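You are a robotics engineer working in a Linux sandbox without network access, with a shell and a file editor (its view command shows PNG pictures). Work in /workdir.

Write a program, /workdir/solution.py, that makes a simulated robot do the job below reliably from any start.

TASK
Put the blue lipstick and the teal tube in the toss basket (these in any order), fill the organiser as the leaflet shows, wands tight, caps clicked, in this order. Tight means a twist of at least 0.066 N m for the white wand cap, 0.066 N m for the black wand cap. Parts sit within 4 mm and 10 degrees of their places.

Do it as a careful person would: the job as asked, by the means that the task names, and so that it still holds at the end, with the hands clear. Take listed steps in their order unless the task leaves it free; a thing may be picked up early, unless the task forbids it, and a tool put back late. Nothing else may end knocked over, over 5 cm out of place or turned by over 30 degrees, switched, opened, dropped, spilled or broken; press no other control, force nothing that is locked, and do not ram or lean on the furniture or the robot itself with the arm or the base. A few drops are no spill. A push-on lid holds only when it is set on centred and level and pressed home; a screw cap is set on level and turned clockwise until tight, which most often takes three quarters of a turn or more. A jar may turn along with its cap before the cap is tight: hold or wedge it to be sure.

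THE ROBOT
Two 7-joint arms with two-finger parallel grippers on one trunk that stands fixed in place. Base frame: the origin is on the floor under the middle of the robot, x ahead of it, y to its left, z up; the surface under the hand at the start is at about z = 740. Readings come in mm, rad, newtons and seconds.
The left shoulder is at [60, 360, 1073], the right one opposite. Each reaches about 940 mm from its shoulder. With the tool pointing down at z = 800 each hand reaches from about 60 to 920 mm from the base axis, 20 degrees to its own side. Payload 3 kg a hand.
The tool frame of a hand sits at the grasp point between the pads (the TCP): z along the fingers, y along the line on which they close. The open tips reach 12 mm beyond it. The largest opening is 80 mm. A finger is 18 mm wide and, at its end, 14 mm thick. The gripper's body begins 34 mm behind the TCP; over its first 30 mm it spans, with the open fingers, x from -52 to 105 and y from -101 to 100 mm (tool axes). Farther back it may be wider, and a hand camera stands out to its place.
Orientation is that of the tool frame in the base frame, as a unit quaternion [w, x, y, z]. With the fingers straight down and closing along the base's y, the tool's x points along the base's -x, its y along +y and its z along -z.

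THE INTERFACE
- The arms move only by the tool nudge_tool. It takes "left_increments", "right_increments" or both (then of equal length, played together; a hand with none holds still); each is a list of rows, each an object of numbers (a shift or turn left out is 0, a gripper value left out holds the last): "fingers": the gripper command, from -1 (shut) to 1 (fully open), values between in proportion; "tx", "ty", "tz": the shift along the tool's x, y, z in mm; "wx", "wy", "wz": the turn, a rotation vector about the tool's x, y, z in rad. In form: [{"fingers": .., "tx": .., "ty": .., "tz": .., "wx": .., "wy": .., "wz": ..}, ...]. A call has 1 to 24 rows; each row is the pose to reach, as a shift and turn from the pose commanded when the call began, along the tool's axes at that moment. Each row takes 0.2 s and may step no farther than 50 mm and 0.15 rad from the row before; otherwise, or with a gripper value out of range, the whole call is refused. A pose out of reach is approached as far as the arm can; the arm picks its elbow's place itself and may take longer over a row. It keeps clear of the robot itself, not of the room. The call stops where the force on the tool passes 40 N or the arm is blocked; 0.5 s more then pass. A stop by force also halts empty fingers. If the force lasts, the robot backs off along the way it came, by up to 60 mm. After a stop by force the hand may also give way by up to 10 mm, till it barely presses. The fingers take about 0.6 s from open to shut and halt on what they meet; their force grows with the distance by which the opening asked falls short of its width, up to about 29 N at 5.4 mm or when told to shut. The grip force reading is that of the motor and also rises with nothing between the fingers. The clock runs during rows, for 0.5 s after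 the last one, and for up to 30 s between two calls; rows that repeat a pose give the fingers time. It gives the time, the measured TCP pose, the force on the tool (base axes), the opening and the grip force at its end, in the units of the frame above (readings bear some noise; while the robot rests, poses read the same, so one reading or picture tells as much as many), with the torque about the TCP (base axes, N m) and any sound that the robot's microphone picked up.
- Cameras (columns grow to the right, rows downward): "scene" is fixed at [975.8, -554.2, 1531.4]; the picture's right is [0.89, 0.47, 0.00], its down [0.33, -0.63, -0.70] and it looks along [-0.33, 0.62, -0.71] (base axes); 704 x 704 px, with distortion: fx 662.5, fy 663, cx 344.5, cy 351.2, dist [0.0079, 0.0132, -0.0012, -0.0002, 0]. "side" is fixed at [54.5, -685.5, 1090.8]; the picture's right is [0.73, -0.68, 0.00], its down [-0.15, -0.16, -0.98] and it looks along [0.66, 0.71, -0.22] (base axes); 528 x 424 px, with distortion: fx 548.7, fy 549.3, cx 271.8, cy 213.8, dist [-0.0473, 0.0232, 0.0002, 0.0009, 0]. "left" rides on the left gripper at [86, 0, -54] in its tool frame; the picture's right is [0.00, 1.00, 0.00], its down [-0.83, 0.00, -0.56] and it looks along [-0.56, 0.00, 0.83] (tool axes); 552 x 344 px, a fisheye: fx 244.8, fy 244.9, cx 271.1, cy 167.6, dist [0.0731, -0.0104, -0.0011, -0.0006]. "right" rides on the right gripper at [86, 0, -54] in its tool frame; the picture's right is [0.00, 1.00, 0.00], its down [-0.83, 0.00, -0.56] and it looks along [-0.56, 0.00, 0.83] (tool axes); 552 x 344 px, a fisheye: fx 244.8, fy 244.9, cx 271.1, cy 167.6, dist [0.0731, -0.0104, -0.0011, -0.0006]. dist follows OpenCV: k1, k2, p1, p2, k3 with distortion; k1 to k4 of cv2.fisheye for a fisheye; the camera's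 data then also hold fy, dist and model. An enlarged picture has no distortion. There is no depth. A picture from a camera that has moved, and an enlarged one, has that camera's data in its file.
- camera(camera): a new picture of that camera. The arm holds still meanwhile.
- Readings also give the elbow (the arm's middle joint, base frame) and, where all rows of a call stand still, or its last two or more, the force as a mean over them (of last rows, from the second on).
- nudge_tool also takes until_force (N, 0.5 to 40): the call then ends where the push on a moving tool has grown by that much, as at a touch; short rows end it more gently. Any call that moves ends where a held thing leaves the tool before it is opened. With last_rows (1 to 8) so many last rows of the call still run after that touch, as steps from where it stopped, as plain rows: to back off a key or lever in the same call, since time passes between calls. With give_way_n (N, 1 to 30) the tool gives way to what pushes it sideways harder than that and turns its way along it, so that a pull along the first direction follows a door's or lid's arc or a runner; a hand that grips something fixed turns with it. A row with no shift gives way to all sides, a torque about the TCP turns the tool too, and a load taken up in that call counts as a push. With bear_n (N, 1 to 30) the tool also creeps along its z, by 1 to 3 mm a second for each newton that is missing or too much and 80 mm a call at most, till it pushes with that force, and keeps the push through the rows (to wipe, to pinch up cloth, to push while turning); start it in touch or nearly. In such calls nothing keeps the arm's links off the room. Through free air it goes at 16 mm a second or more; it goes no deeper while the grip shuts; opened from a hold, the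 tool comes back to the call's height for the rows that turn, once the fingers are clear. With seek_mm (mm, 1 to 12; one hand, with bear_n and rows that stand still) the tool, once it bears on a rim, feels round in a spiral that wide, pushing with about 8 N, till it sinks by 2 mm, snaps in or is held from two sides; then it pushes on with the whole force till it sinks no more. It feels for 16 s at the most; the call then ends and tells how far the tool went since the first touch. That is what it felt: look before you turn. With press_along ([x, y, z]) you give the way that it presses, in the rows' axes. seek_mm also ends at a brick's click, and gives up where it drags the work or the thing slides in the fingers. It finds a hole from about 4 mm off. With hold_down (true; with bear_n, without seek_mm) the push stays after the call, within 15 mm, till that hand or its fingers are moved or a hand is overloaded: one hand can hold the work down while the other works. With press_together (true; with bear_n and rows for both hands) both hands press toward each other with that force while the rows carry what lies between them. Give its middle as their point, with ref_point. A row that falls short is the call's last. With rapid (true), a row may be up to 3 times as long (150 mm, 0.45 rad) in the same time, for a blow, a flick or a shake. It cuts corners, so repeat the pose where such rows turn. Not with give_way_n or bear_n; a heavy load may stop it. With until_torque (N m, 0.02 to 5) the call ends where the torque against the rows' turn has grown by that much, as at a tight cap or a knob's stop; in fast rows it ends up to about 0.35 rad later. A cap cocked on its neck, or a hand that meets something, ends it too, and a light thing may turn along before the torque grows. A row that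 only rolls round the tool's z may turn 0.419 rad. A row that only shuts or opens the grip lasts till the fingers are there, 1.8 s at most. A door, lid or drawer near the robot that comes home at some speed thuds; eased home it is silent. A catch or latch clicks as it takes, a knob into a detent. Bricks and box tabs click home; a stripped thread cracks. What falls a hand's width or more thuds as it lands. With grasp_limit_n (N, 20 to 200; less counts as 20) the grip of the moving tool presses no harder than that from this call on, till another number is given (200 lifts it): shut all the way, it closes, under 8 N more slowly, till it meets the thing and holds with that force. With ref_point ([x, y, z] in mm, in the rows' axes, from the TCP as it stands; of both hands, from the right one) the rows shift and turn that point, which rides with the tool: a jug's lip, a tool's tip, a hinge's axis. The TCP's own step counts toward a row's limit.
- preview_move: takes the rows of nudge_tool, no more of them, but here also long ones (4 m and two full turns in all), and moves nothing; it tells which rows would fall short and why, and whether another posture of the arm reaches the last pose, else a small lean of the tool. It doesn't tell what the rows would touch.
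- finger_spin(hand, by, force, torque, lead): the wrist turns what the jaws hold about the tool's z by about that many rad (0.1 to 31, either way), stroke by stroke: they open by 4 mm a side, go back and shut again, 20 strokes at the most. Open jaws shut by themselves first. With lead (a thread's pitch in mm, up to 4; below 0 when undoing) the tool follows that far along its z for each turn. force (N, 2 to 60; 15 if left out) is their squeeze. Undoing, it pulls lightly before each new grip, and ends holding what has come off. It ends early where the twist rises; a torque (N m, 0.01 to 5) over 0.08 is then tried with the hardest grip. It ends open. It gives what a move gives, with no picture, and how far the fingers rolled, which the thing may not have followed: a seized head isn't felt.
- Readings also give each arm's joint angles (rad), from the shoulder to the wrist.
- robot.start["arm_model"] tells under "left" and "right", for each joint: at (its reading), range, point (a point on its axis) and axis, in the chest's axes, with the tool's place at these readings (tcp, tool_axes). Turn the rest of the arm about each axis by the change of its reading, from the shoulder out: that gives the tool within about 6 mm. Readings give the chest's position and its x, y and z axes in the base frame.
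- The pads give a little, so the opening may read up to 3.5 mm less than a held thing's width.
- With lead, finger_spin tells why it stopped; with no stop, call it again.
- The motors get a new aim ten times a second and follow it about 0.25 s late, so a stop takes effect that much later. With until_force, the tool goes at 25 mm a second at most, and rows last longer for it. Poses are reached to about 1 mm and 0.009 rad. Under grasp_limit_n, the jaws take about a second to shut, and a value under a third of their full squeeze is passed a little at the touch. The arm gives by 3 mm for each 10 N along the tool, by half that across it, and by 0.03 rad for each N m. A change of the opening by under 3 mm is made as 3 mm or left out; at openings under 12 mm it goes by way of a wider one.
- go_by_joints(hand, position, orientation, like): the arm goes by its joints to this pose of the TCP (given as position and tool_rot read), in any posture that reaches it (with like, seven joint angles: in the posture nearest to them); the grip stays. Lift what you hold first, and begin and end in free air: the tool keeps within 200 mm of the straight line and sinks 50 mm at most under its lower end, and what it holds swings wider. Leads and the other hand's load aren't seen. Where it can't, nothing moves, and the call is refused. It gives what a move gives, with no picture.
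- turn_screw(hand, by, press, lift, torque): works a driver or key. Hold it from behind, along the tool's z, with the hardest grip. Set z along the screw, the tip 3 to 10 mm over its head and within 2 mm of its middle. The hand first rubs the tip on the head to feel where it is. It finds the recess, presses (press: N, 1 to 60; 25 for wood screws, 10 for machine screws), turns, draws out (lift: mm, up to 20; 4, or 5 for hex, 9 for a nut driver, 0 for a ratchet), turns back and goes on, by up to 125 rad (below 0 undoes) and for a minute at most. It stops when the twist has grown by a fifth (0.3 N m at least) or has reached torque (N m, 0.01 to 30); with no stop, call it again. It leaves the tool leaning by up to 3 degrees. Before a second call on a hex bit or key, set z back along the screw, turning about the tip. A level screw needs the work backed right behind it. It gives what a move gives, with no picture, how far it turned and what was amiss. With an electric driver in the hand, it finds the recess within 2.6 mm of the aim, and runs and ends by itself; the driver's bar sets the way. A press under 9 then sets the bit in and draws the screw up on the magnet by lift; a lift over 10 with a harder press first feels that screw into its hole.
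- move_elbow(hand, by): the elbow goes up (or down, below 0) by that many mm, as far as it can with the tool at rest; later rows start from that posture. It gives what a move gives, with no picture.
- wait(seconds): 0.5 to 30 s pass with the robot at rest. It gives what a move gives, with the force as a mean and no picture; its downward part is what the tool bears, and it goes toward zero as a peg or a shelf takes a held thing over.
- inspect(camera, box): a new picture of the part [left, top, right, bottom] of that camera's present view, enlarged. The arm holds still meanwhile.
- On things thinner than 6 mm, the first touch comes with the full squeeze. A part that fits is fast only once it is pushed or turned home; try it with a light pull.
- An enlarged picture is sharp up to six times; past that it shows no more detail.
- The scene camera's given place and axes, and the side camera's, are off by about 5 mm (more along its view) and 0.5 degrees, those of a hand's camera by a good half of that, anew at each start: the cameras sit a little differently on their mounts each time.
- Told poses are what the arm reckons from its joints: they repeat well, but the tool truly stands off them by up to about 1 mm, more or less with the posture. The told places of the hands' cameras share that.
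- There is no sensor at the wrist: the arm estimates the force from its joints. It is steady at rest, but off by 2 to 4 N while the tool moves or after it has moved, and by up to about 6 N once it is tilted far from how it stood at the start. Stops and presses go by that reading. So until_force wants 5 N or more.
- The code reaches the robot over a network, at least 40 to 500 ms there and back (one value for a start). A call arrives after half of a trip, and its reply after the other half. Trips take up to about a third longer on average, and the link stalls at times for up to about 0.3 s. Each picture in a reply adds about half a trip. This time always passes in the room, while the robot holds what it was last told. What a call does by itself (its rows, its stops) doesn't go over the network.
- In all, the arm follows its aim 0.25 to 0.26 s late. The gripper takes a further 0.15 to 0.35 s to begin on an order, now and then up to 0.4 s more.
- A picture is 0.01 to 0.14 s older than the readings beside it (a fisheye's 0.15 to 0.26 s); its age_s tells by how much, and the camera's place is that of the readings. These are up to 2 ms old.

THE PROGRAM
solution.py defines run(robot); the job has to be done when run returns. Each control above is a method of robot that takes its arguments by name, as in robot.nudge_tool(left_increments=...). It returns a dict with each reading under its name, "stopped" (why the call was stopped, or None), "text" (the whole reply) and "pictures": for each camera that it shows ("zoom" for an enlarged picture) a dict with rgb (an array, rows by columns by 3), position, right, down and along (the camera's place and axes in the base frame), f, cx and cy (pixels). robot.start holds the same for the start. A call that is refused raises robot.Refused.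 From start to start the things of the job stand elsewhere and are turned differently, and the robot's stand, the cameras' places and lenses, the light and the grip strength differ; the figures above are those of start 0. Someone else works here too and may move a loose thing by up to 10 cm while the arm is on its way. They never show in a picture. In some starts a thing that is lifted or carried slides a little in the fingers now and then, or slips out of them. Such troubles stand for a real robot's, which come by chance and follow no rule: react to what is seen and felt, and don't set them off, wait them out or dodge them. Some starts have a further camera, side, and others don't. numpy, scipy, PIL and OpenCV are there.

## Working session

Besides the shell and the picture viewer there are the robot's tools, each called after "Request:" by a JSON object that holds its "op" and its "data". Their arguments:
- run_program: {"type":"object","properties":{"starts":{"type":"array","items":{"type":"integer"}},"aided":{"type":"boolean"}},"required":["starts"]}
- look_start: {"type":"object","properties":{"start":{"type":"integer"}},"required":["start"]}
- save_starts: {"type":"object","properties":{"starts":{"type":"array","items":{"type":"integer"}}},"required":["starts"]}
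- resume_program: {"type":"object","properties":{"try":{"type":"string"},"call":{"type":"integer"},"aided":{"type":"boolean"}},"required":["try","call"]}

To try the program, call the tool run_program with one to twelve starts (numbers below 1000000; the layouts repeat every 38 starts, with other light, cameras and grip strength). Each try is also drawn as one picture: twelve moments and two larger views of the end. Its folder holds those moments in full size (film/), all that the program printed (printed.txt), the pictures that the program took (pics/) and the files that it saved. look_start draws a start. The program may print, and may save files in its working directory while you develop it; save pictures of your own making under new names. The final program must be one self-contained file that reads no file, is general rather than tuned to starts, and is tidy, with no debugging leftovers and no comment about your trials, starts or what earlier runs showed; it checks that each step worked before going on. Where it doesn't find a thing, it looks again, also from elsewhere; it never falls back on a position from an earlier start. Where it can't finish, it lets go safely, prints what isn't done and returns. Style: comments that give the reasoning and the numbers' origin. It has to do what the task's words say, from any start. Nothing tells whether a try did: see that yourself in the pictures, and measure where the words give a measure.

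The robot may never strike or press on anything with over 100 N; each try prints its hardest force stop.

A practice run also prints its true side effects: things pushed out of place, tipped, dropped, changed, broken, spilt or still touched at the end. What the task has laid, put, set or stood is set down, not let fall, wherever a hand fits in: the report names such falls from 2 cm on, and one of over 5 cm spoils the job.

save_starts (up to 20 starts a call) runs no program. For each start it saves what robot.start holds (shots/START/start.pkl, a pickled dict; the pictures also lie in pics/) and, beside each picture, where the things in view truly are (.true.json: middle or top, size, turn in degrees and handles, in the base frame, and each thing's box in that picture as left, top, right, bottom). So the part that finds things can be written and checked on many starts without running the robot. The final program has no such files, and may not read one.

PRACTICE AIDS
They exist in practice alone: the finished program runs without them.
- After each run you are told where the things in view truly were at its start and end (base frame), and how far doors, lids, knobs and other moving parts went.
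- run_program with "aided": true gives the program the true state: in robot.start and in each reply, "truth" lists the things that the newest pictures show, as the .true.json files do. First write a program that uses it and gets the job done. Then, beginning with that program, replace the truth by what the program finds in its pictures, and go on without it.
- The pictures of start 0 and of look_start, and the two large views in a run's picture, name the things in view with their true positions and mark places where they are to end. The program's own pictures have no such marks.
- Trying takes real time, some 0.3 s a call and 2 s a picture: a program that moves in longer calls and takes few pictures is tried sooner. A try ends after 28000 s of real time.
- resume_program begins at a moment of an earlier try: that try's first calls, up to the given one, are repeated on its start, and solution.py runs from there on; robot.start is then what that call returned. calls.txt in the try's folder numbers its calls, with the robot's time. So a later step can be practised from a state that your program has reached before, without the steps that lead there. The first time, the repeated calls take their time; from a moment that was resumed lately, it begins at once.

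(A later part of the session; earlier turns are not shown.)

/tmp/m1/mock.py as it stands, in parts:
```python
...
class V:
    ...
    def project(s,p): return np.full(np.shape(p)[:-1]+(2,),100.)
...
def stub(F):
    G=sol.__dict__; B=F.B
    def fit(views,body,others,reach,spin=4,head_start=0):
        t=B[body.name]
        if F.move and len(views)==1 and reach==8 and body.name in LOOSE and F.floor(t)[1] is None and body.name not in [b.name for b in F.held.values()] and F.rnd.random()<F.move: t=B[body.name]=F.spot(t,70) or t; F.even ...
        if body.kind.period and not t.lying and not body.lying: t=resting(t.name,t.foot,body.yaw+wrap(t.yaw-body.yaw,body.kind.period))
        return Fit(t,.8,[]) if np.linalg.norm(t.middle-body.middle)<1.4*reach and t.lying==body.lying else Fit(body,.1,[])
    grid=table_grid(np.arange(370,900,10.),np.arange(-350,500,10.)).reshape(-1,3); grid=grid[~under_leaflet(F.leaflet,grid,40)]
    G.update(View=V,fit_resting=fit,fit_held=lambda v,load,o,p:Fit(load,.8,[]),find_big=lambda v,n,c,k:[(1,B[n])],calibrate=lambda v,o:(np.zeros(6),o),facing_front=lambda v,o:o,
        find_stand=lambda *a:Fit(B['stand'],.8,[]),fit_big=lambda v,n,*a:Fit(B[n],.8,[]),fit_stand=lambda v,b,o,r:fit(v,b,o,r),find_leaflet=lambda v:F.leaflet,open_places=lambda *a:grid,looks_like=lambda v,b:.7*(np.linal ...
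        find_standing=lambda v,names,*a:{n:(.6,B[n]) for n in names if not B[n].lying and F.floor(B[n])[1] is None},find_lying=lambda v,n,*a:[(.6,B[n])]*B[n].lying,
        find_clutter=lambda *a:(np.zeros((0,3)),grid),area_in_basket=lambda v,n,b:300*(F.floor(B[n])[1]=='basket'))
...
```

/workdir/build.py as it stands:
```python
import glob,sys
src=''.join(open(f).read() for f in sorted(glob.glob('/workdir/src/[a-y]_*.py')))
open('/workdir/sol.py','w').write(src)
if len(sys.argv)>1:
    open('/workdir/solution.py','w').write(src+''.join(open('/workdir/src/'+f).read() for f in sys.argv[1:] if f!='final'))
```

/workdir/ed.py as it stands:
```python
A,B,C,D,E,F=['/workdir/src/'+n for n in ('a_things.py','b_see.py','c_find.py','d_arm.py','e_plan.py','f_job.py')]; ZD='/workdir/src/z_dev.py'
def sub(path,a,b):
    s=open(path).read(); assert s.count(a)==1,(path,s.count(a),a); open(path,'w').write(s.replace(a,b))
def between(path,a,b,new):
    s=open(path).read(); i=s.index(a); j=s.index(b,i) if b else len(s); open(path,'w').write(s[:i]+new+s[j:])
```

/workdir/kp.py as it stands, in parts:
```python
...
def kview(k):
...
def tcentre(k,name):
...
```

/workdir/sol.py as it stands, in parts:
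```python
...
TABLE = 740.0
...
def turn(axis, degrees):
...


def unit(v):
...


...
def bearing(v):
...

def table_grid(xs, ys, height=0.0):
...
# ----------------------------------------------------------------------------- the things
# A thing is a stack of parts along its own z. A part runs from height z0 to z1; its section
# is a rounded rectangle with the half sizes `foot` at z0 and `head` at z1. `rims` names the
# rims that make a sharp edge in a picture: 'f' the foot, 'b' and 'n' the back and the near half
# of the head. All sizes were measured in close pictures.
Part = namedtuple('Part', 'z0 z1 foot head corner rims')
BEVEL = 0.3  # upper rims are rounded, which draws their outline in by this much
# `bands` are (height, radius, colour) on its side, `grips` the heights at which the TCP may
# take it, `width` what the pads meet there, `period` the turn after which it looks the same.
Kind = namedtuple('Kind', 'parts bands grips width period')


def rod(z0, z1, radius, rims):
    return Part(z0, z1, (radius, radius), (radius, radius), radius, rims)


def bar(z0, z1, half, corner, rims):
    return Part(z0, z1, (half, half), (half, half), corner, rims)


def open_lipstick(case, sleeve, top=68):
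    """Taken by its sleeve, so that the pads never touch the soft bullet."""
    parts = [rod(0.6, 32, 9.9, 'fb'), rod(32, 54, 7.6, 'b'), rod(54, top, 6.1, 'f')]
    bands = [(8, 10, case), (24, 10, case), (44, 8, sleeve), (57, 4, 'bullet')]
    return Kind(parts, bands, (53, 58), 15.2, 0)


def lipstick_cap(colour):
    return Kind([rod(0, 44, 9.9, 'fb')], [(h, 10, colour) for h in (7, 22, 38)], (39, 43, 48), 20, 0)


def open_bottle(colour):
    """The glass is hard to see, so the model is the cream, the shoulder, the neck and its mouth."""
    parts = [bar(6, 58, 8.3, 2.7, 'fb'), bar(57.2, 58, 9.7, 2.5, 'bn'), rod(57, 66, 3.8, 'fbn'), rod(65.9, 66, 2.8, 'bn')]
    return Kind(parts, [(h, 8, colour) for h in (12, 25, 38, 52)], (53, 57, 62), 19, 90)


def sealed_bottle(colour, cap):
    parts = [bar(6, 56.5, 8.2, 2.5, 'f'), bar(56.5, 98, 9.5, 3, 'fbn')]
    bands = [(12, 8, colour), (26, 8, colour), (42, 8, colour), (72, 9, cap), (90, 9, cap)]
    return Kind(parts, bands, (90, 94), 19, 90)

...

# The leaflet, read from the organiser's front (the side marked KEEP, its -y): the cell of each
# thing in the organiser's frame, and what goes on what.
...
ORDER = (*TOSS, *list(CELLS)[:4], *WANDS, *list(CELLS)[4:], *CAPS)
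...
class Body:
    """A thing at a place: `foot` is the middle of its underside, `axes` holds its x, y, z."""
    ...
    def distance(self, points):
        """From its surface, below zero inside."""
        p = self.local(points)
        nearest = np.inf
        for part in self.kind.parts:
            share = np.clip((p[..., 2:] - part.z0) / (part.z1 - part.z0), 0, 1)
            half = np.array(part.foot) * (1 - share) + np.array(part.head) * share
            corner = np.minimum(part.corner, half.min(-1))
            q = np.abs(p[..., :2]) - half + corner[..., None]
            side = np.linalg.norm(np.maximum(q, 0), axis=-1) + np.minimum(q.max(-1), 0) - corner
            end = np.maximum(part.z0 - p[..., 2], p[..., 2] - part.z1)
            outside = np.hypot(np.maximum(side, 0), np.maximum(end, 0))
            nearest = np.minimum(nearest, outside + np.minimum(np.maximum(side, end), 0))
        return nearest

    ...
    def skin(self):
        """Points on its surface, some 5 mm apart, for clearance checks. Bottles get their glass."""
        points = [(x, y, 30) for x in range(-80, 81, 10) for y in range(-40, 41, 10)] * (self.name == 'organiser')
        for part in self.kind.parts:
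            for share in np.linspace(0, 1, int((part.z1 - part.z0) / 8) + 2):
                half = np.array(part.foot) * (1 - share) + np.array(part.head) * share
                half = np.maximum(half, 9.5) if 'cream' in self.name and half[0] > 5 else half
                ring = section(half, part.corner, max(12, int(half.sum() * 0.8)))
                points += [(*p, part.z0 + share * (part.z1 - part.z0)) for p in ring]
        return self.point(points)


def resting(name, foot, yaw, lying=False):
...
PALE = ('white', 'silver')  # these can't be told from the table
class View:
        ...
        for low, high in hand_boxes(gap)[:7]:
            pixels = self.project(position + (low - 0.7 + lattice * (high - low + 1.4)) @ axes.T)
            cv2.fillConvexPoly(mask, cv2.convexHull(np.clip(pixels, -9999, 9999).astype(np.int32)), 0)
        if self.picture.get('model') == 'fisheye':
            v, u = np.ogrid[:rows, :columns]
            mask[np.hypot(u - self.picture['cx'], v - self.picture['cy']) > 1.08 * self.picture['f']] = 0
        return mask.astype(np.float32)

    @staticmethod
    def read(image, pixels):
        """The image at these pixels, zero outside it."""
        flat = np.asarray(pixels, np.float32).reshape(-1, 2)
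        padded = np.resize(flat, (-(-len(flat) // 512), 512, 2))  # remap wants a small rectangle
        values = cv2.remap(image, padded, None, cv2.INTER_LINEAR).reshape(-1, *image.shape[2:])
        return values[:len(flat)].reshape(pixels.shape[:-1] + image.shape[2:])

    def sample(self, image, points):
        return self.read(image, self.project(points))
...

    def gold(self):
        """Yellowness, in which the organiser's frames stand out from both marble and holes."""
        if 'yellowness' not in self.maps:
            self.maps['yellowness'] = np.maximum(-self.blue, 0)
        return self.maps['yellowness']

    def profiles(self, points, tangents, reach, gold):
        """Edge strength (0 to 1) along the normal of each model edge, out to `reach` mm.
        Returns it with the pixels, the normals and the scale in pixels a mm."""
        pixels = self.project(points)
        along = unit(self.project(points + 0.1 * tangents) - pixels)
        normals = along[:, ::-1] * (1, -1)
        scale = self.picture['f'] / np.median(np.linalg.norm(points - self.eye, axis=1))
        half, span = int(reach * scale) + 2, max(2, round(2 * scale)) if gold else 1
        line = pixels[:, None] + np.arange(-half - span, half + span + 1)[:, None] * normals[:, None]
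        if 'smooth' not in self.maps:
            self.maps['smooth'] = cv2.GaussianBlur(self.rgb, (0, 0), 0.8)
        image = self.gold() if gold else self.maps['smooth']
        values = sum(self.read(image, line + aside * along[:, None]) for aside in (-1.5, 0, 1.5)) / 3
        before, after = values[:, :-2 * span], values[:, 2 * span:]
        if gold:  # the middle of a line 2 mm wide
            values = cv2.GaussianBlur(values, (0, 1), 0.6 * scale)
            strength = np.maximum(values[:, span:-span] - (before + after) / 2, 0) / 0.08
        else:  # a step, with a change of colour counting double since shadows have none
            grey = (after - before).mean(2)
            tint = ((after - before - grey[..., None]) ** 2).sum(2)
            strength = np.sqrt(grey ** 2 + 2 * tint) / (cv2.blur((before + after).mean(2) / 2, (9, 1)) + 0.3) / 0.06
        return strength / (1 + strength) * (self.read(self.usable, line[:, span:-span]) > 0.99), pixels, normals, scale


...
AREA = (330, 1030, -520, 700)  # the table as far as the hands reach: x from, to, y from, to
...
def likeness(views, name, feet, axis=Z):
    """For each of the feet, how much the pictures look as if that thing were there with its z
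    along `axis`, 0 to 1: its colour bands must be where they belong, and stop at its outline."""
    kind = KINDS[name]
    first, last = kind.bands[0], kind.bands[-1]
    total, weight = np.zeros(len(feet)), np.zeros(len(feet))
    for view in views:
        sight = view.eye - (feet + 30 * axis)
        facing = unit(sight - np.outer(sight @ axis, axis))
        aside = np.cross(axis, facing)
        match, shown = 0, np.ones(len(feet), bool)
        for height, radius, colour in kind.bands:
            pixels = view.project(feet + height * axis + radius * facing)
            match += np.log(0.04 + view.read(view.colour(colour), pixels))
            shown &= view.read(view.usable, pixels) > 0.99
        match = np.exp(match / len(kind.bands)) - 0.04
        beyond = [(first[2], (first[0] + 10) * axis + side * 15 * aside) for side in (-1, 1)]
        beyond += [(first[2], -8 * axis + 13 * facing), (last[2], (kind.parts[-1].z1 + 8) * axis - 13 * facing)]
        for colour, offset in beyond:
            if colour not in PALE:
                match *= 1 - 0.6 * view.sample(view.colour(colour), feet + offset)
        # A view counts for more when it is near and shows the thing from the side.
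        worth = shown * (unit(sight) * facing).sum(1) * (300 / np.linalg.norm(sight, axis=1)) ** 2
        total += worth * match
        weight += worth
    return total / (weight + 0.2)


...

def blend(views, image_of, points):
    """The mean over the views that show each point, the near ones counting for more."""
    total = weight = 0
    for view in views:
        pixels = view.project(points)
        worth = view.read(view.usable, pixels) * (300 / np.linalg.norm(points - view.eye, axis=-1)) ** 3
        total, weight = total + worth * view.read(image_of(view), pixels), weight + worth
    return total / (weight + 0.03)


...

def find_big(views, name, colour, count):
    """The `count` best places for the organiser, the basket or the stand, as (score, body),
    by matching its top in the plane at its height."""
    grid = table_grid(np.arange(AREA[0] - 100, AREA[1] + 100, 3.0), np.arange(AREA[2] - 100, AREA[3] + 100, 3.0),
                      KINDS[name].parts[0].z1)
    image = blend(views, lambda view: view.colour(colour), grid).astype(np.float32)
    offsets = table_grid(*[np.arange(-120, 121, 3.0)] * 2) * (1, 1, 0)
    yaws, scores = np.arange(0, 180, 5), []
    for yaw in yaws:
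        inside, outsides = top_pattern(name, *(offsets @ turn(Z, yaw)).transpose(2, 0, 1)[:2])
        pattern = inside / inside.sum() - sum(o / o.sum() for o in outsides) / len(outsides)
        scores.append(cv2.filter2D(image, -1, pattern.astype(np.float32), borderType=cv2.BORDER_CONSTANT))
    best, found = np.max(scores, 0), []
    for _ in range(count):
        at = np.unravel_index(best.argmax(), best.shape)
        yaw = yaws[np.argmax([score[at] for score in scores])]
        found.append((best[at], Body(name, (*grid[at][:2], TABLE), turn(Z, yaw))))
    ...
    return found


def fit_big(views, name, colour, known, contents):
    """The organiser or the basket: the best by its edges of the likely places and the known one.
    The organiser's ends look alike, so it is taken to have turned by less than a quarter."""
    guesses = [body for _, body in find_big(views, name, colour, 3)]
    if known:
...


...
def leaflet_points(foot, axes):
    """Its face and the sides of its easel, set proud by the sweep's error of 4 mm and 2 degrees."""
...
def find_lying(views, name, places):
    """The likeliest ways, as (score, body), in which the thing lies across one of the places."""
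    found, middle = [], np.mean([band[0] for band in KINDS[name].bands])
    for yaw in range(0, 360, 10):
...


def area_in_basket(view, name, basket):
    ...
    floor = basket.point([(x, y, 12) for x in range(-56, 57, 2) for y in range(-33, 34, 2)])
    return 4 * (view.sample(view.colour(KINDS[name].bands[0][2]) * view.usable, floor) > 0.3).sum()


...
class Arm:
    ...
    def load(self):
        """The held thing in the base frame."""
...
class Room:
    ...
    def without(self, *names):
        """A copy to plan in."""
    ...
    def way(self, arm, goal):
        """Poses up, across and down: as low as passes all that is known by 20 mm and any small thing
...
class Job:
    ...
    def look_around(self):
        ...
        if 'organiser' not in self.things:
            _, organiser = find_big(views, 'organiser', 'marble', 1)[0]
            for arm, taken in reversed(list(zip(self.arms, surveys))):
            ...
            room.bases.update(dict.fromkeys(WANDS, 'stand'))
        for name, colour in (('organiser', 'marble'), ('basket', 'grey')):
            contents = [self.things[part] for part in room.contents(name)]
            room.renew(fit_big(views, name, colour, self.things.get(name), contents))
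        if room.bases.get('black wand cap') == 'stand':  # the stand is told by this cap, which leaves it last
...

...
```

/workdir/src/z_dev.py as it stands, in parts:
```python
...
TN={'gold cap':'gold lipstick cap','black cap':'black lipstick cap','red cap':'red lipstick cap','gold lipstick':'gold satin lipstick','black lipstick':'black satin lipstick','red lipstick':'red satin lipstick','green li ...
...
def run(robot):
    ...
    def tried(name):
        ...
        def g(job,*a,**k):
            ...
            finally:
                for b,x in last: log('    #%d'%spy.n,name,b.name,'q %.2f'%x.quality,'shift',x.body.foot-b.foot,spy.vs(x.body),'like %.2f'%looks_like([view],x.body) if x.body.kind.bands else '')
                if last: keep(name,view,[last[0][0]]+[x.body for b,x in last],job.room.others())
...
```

View /workdir/v/a.png

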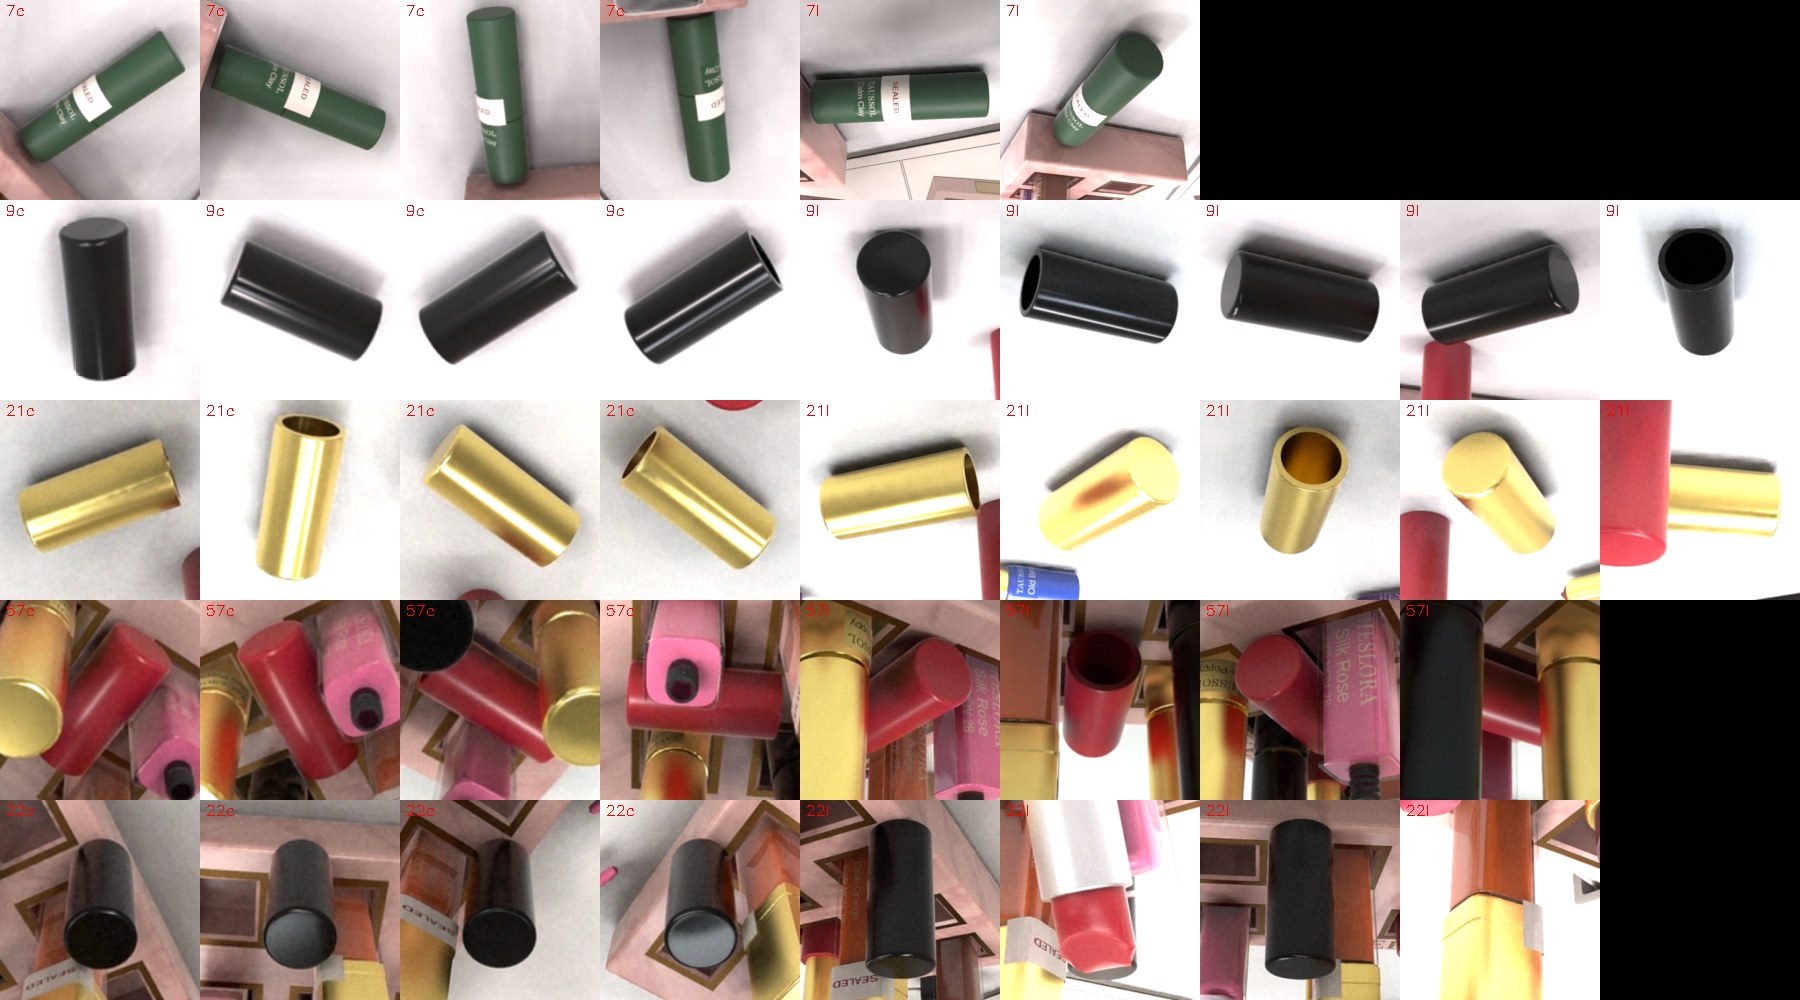

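```bash
cd /workdir && cp -r src src_v1 && python - <<'E'
from ed import *
between(A,"# A thing is a stack of parts along its own z.","# The leaflet, read from",'''# A thing is a stack of parts along its own z. A part runs from height z0 to z1; its section
# is a rounded rectangle with the half sizes `foot` at z0 and `head` at z1. `rims` names the
# rims that make a sharp edge in a picture: 'f' the foot, 'b' and 'n' the back and the near half
# of the head. All sizes were measured in close pictures.
class Part(namedtuple('Part', 'z0 z1 foot head corner rims colour')):
    def half(self, height):
        share = np.clip((height - self.z0) / (self.z1 - self.z0), 0, 1)
        return np.array(self.foot) * (1 - share) + np.array(self.head) * share


# `marks` are the heights at which its colours tell it from afar, `grips` those at which the TCP
# may take it, `width` what the pads meet there, `period` the turn after which it looks the same.
class Kind(namedtuple('Kind', 'parts marks grips width period')):
    def part_at(self, height):
        return min(self.parts, key=lambda part: max(part.z0 - height, height - part.z1))

    def bands(self, heights):
        """(height, half sizes, colour) at each of the heights."""
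        return [(h, self.part_at(h).half(h), self.part_at(h).colour) for h in heights]


BEVEL = 0.3  # upper rims are rounded, which draws their outline in by this much


def rod(z0, z1, radius, rims, colour):
    return Part(z0, z1, (radius, radius), (radius, radius), radius, rims, colour)


def bar(z0, z1, half, corner, rims, colour):
    return Part(z0, z1, (half, half), (half, half), corner, rims, colour)


def open_lipstick(case, sleeve, top=68):
    """Taken by its sleeve, so that the pads never touch the soft bullet."""
    parts = [rod(0.6, 32, 9.9, 'fb', case), rod(32, 54, 7.6, 'b', sleeve), rod(54, top, 6.1, 'f', 'bullet')]
    return Kind(parts, (8, 24, 44, 57), (53, 58), 15.2, 0)


def lipstick_cap(colour):
    return Kind([rod(0, 44, 9.9, 'fb', colour)], (7, 22, 38), (39, 43, 48), 20, 0)


def open_bottle(colour):
    """The glass is hard to see, so the model is the cream, the shoulder, the neck and its mouth."""
    parts = [bar(6, 58, 8.3, 2.7, 'fb', colour), bar(57.2, 58, 9.7, 2.5, 'bn', colour),
             rod(57, 66, 3.8, 'fbn', 'black'), rod(65.9, 66, 2.8, 'bn', 'black')]
    return Kind(parts, (12, 25, 38, 52), (53, 57, 62), 19, 90)


def sealed_bottle(colour, cap):
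    parts = [bar(6, 56.5, 8.2, 2.5, 'f', colour), bar(56.5, 98, 9.5, 3, 'fbn', cap)]
    return Kind(parts, (12, 26, 42, 72, 90), (90, 94), 19, 90)


def wand(colour, tip):
    parts = [rod(0, 12, 1.8, 'f', tip), rod(12, 46, 1.25, '', 'white'),
             bar(46, 50, 9.5, 3, 'f', colour), bar(50, 86, 9.5, 3, 'fbn', colour)]
    return Kind(parts, (62, 72, 82), (80, 83), 19, 90)


KINDS = {
    'blue lipstick': open_lipstick('blue', 'gold', top=60),
    'teal tube': Kind([rod(0, 18, 9.5, 'f', 'white'), Part(18, 82, (9, 9), (0.7, 13.3), 9, 'fb', 'teal')],
                      (24, 45, 68), (58,), 19, 180),
    'pink lip cream': open_bottle('pink'),
    'purple lip cream': open_bottle('purple'),
    'orange lip cream': sealed_bottle('orange', 'gold'),
    'brown lip cream': sealed_bottle('brown', 'silver'),
    'white wand cap': wand('white', 'pink'),
    'black wand cap': wand('black', 'purple'),
    'gold lipstick': open_lipstick('gold', 'silver'),
    'black lipstick': open_lipstick('black', 'gold'),
    'red lipstick': open_lipstick('red', 'gold'),
    'green lipstick': Kind([rod(0, 76, 9.9, 'fb', 'green')], (8, 20, 52, 68), (70, 74), 20, 0),
    'gold cap': lipstick_cap('gold'),
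    'black cap': lipstick_cap('black'),
    'red cap': lipstick_cap('red'),
    'organiser': Kind([Part(0, 30, (90, 50), (90, 50), 2, '', 'marble')], (), (), 0, 360),
    'basket': Kind([Part(0, 54, (56, 33), (66, 42.5), 13, 'fbn', 'grey')], (), (), 0, 180),
    'stand': Kind([Part(0, 58, (39, 18), (39, 18), 1, 'fbn', 'wood')], (), (), 0, 360),
}

''')
sub(A,'''            share = np.clip((p[..., 2:] - part.z0) / (part.z1 - part.z0), 0, 1)
            half = np.array(part.foot) * (1 - share) + np.array(part.head) * share
            corner =''','''            half = part.half(p[..., 2:])
            corner =''')
sub(A,'''            for share in np.linspace(0, 1, int((part.z1 - part.z0) / 8) + 2):
                half = np.array(part.foot) * (1 - share) + np.array(part.head) * share
''','''            for z in np.linspace(part.z0, part.z1, int((part.z1 - part.z0) / 8) + 2):
                half = part.half(z)
''')
sub(A,"points += [(*p, part.z0 + share * (part.z1 - part.z0)) for p in ring]","points += [(*p, z) for p in ring]")
sub(C,'''    kind = KINDS[name]
    first, last = kind.bands[0], kind.bands[-1]
''','''    kind = KINDS[name]
    bands = kind.bands(kind.marks)
    first, last = bands[0], bands[-1]
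''')
sub(C,'''        for height, radius, colour in kind.bands:
            pixels = view.project(feet + height * axis + radius * facing)''','''        for height, half, colour in bands:
            pixels = view.project(feet + height * axis + half[0] * facing)''')
sub(C,"match / len(kind.bands)","match / len(bands)")
sub(C,"np.mean([band[0] for band in KINDS[name].bands])","np.mean(KINDS[name].marks)")
sub(C,"view.colour(KINDS[name].bands[0][2])","view.colour(telling_part(name).colour)")
sub(C,"def find_big(views, name, colour, count):","def find_big(views, name, count):")
sub(C,"lambda view: view.colour(colour), grid)","lambda view: view.colour(KINDS[name].parts[0].colour), grid)")
sub(C,"def fit_big(views, name, colour, known, contents):","def fit_big(views, name, known, contents):")
sub(C,"find_big(views, name, colour, 3)","find_big(views, name, 3)")
sub(F,"find_big(views, 'organiser', 'marble', 1)","find_big(views, 'organiser', 1)")
sub(F,"for name, colour in (('organiser', 'marble'), ('basket', 'grey')):","for name in ('organiser', 'basket'):")
sub(F,"fit_big(views, name, colour, self","fit_big(views, name, self")
sub(ZD,"if x.body.kind.bands","if x.body.kind.marks")
sub('/workdir/mock.py',"find_big=lambda v,n,c,k:","find_big=lambda v,n,k:")
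sub(B,'''    @staticmethod
    def read(image, pixels):''','''    def without(self, hulls):
        """A copy in which all that lies within the outline of each set of points is unusable."""
        view = copy.copy(self)
        view.usable = self.usable.copy()
        for points in hulls:
            pixels = self.project(points[(points - self.eye) @ self.axes[2] > 10])
            if len(pixels):
                cv2.fillConvexPoly(view.usable, cv2.convexHull(np.clip(pixels, -9999, 9999).astype(np.int32)), 0)
        view.usable = cv2.erode(view.usable, np.ones((3, 3)))
        return view

    @staticmethod
    def read(image, pixels):''')
sub(B,'''    def gold(self):''','''    def smooth(self):
        if 'smooth' not in self.maps:
            self.maps['smooth'] = cv2.GaussianBlur(self.rgb, (0, 0), 0.8)
        return self.maps['smooth']

    def gold(self):''')
sub(B,'''        if 'smooth' not in self.maps:
            self.maps['smooth'] = cv2.GaussianBlur(self.rgb, (0, 0), 0.8)
        image = self.gold() if gold else self.maps['smooth']''','''        image = self.gold() if gold else self.smooth()''')
E
cat > src/c_gone.py <<'E'


# ----------------------------------------------------------------------------- finding what has fallen
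def telling_part(name):
    """The longest part that has a colour; of the white wand that is its tip."""
    return max((part for part in KINDS[name].parts if part.colour not in PALE), key=lambda part: part.z1 - part.z0)


def colour_spots(views, name, near, count):
    """Points in space at which the views agree on the thing's colour. `near` is where it was lost."""
    grid = np.stack([table_grid(np.arange(*AREA[:2], 4.0), np.arange(*AREA[2:], 4.0), h) for h in range(10, 71, 10)])
    colour = telling_part(name).colour
    score = blend(views, lambda view: cv2.dilate(view.colour(colour), np.ones((3, 3))), grid, doubt=1)
    score /= 1 + (np.linalg.norm((grid - near)[..., :2], axis=-1) / 300) ** 2
    for _ in range(count):
        at = np.unravel_index(score.argmax(), score.shape)
        yield score[at], grid[at]
        score[np.linalg.norm((grid - grid[at])[..., :2], axis=-1) < 40] = 0


def agreement(views, name, feet, axes, margin):
    """For many poses at once: does the thing's colour show `margin` inside its outline and not
    that far outside, and is there a step between the two? What is hidden counts neither way."""
    kind = KINDS[name]
    low, high = kind.parts[0].z0, kind.parts[-1].z1
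    bands = kind.bands(np.linspace(low + 3, high - 3, 8))
    total = 0
    for view in views:
        sight = unit(view.eye - feet - high / 2 * axes)
        slant = (sight * axes).sum(1, keepdims=True)
        facing, along = unit(sight - slant * axes), unit(axes - slant * sight)
        aside = np.cross(axes, facing)
        marks = [(feet + h * axes + side * half.mean() * aside, side * aside, half.mean(), colour)
                 for h, half, colour in bands for side in (-1, 1)]
        for (h, half, colour), side in zip(kind.bands((low, high)), (-1, 1)):
            marks += [(feet + h * axes - side * np.sign(slant) * half.min() * facing, side * along, 9, colour)] * 2
        for points, outward, radius, colour in marks:
            inner, outer = view.project(points - min(margin, radius) * outward), view.project(points + margin * outward)
            a, b = view.read(view.smooth(), inner), view.read(view.smooth(), outer)
            step = np.linalg.norm(a - b, axis=1) / ((a + b).mean(1) / 2 + 0.3)
            match = view.read(view.colour(colour), inner)
            if colour not in PALE:
                match = 2 * match - view.read(view.colour(colour), outer)
            total += view.read(view.usable, inner) * view.read(view.usable, outer) * (
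                (0.3 if colour in PALE else 0.5) * match + step / (step + 0.2) - 0.45)
    return total / (len(views) * len(marks))


def posed(name, foot, axis, roll=0):
    lean = math.degrees(math.acos(np.clip(axis[2], -1, 1)))
    return Body(name, foot, turn(Z, bearing(axis)) @ turn(Y, lean) @ turn(Z, roll))


def search_pose(views, name, spot):
    """Poses for a thing that has its colour at the spot, the best first. Poses are drawn at random,
    most of them level or upright; then ever closer round the best, in several separate groups."""
    part, random, length = telling_part(name), np.random.default_rng(0), KINDS[name].parts[-1].z1
    cube = spot + np.array(list(itertools.product(range(-16, 17, 2), repeat=3)))
    weight = blend(views, lambda view: view.colour(part.colour), cube, doubt=3) ** 3 + 1e-9
    groups, count = 8, 1500
    axes = random.normal(size=(groups, count, 3))
    axes[:4, :, 2], axes[4] = 0, 9 * Z
    axes = unit(axes)
    axes[:4] = axes[:4][..., :] 
    feet = random.choice(cube, (groups, count), p=weight / weight.sum()) - random.uniform(part.z0, part.z1, (groups, count, 1)) * axes
    for margin in (4, 3, 2.5, 2, 1.5, 1.5):
        score = agreement(views, name, feet.reshape(-1, 3), axes.reshape(-1, 3), margin).reshape(groups, -1)
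        score -= np.minimum(feet, feet + length * axes)[..., 2] < TABLE - 3
        best = np.arange(groups)[:, None], np.argsort(-score)[:, :20]
        found = sorted(zip(score[best][:, 0], feet[best][:, 0], axes[best][:, 0]), key=lambda f: -f[0])
        feet, heads = (np.repeat(ends[best], 20, 1) for ends in (feet, feet + length * axes))
        feet, heads = (ends + random.normal(0, margin / 2, ends.shape) for ends in (feet, heads))
        axes = unit(heads - feet)
        feet = (feet + heads - length * axes) / 2
    return found
E
python - <<'E'
from ed import *
sub(C,"def blend(views, image_of, points):","def blend(views, image_of, points, doubt=0.03):")
sub(C,"return total / (weight + 0.03)","return total / (weight + doubt)")
E
cat >> fd.py <<'E'
def known(f,found={}):
    """what the job would know: upright things from the truth, the big ones from the room"""
    K={n:Body(n,a,b) for n,a,b in f['survey'][0]['others'] if n in('organiser','basket','stand') or n=='black wand cap' and a[2]>745 and TN.get(n,n) not in f['T']}
    for n in ORDER:
        t=f['T'].get(TN.get(n,n))
        if n==f['name'] or not t: continue
        if t['tilt']<6: K[n]=resting(n,np.array(t['centre'])-t['size'][2]/2*Z if 0 else (*t['centre'][:2],t['foot_top_z'][0]),t['yaw']+90*(n=='teal tube'))
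        elif (f['run'],n) in found: K[n]=found[f['run'],n]
    K.pop(f['name'],None)
    return K
E
cat > t39.py <<'E'
from fd import *
F=pickle.load(open('falls.pkl','rb')); ranks=[]
for i,f in enumerate(F):
    c=tcentre(f,f['name'])
    if c is None or not f['close'] or sys.argv[1:] and str(i) not in sys.argv[1:]: continue
    K=known(f); sheet=leaflet_points(*f['leaflet']); t0=time.time()
    V=[kview(k).without([b.skin for n,b in K.items() if n not in('organiser','basket')]+[sheet]) for k in f['survey']]
    S=list(colour_spots(V,f['name'],c+np.random.default_rng(i).normal(0,60,3),4)); d=[np.linalg.norm(p-c) for s,p in S]
    r=[j for j in range(4) if d[j]<50]; r=r[0] if r else -1; ranks.append(r)
    if r or S[1][0]>.6*S[0][0]: print(i,f['name'],f['T'][TN.get(f['name'],f['name'])]['tilt'],c,'rank',r,['%.2f %s'%(s,p.astype(int)) for s,p in S[:3]],'%.1fs'%(time.time()-t0))
print(np.bincount(np.array(ranks)+1))
E
export OMP_NUM_THREADS=1; python build.py && time python t39.py
```

```text
5 black lipstick 40 [774.  81. 799.] rank 0 ['0.53 [750  52 810]', '0.50 [774 104 770]', '0.41 [ 650 -224  810]'] 0.6s
7 green lipstick 90 [793. 232. 750.] rank 0 ['0.67 [798 260 750]', '0.61 [782 204 760]', '0.19 [746 164 810]'] 0.5s
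8 gold cap 0 [781. 121. 792.] rank 0 ['0.52 [778 124 810]', '0.46 [778  84 810]', '0.34 [450 -52 750]'] 0.6s
9 black cap 89 [583. 109. 750.] rank 0 ['0.76 [570 116 750]', '0.46 [602  92 750]', '0.30 [738 112 810]'] 0.6s
10 red cap 0 [646.  85. 762.] rank 0 ['0.65 [642  88 760]', '0.43 [462 -40 750]', '0.21 [430 -12 810]'] 0.6s
12 pink lip cream 90 [659.  98. 779.] rank 0 ['0.65 [670 120 790]', '0.65 [642  84 780]', '0.21 [730 528 770]'] 0.6s
13 orange lip cream 0 [707.  96. 799.] rank 0 ['0.41 [698  96 790]', '0.25 [742  32 770]', '0.22 [766  68 770]'] 0.6s
14 purple lip cream 90 [461.  -1. 749.] rank 0 ['0.59 [482   4 750]', '0.56 [434  -8 750]', '0.19 [430  40 810]'] 0.6s
15 white wand cap 90 [667. 185. 749.] rank -1 ['0.66 [646  84 780]', '0.61 [674 124 790]', '0.18 [734 528 770]'] 0.6s
18 black lipstick 0 [680.  59. 784.] rank -1 ['0.52 [ 582 -212  790]', '0.49 [818 -56 760]', '0.47 [ 606 -244  810]'] 0.6s
19 red lipstick 0 [714.  36. 784.] rank 0 ['0.58 [706  36 810]', '0.52 [654  88 810]', '0.16 [726  72 770]'] 0.6s
21 gold cap 90 [471. 130. 750.] rank 1 ['0.61 [526 208 750]', '0.53 [466 136 750]', '0.50 [634  72 790]'] 0.6s
22 black cap 0 [704. 120. 792.] rank 0 ['0.64 [702 124 810]', '0.47 [822 -52 760]', '0.44 [ 606 -192  810]'] 0.6s
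23 red cap 0 [619.  78. 792.] rank 0 ['0.69 [614  76 790]', '0.42 [654  84 810]', '0.19 [686 112 760]'] 0.6s
28 brown lip cream 0 [593. 115. 799.] rank 0 ['0.64 [602 108 790]', '0.64 [582  68 800]', '0.59 [650  92 770]'] 0.6s
30 gold lipstick 0 [650.   2. 784.] rank 0 ['0.32 [650   8 760]', '0.30 [ 554 -120  760]', '0.17 [690 528 790]'] 0.6s
31 black lipstick 90 [527.  78. 750.] rank 0 ['0.62 [506  64 760]', '0.51 [566 -96 800]', '0.51 [638  60 780]'] 0.6s
32 gold cap 0 [650.   2. 805.] rank 0 ['0.48 [658  -4 810]', '0.33 [530  84 750]', '0.21 [ 554 -116  760]'] 0.5s
33 black cap 0 [779.  14. 762.] rank 0 ['0.73 [770  12 780]', '0.55 [654  64 780]', '0.47 [ 602 -108  790]'] 0.6s
39 white wand cap 0 [714. -55. 795.] rank -1 ['0.28 [614 120 790]', '0.14 [634  24 790]', '0.12 [642 540 770]'] 0.6s
43 gold cap 0 [575. 117. 805.] rank 0 ['0.52 [618 120 810]', '0.47 [530  56 760]', '0.36 [578 132 810]'] 0.5s
44 black cap 0 [576.  78. 772.] rank 0 ['0.68 [574  80 790]', '0.51 [506  64 760]', '0.48 [ 730 -112  810]'] 0.5s
50 purple lip cream 90 [ 688. -113.  749.] rank 0 ['0.73 [ 694 -136  750]', '0.65 [682 -88 760]', '0.13 [642 -88 800]'] 0.6s
51 brown lip cream 90 [ 771. -202.  749.] rank 0 ['0.73 [ 730 -204  750]', '0.65 [ 778 -196  750]', '0.49 [702 -52 770]'] 0.6s
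52 white wand cap 0 [791. -87. 795.] rank -1 ['0.12 [678 532 770]', '0.10 [ 742 -140  810]', '0.06 [ 502 -516  810]'] 0.6s
55 gold cap 0 [653.  79. 805.] rank 0 ['0.32 [650  68 810]', '0.23 [690  88 760]', '0.17 [686  40 750]'] 0.6s
56 black cap 0 [651.  40. 805.] rank 1 ['0.64 [642 -32 780]', '0.46 [654  28 810]', '0.43 [ 570 -188  790]'] 0.6s
59 teal tube 98 [531. 151. 746.] rank 0 ['0.55 [542 152 750]', '0.44 [502 140 750]', '0.29 [470 116 810]'] 0.6s
60 pink lip cream 90 [563.  14. 749.] rank 0 ['0.66 [582   4 750]', '0.55 [550  36 750]', '0.34 [534 -12 810]'] 0.6s
61 brown lip cream 0 [740. 131. 799.] rank 3 ['0.66 [718  76 770]', '0.66 [634  60 770]', '0.64 [666  84 770]'] 0.6s
62 white wand cap 90 [709.  15. 749.] rank 3 ['0.62 [582   4 750]', '0.48 [550  36 750]', '0.26 [530  -4 790]'] 0.6s
63 black wand cap 0 [ 720. -100.  795.] rank 2 ['0.40 [ 602 -176  800]', '0.36 [ 594 -216  810]', '0.35 [ 734 -104  810]'] 0.6s
64 black lipstick 0 [668.  77. 784.] rank -1 ['0.48 [ 590 -172  810]', '0.42 [ 630 -160  750]', '0.40 [582  -8 750]'] 0.6s
74 black wand cap 90 [ 473. -145.  749.] rank 0 ['0.69 [ 510 -152  750]', '0.45 [ 734 -184  810]', '0.35 [ 470 -148  760]'] 0.6s
77 red lipstick 90 [667. 225. 750.] rank 0 ['0.68 [638 208 750]', '0.49 [530 224 750]', '0.36 [686 236 750]'] 0.6s
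79 gold cap 0 [621. 283. 762.] rank 0 ['0.75 [622 276 760]', '0.59 [674 232 750]', '0.46 [478 228 750]'] 0.6s
80 black cap 0 [645. 150. 792.] rank 0 ['0.59 [650 152 810]', '0.37 [ 734 -184  810]', '0.36 [ 806 -160  790]'] 0.6s
81 red cap 0 [567. 189. 762.] rank 1 ['0.68 [638 208 750]', '0.63 [562 196 770]', '0.61 [530 224 750]'] 0.6s
83 teal tube 98 [606. 372. 746.] rank 0 ['0.60 [618 364 750]', '0.50 [574 372 750]', '0.14 [534 368 810]'] 0.6s
86 brown lip cream 0 [605.  34. 799.] rank 0 ['0.62 [574  12 770]', '0.59 [502  52 770]', '0.57 [502 116 770]'] 0.6s
89 gold lipstick 0 [483.  74. 784.] rank 1 ['0.32 [682 144 750]', '0.25 [478  76 770]', '0.13 [638 528 790]'] 0.6s
91 gold cap 0 [483.  75. 805.] rank 1 ['0.41 [682 148 750]', '0.31 [486  84 810]', '0.24 [530  96 760]'] 0.7s
92 black cap 0 [513.  49. 772.] rank 0 ['0.48 [514  52 790]', '0.33 [ 630 -232  810]', '0.32 [558  88 810]'] 0.6s
[ 5 74  5  1  2]
real	0m51.494s
user	0m52.282s
sys	0m1.331s
```

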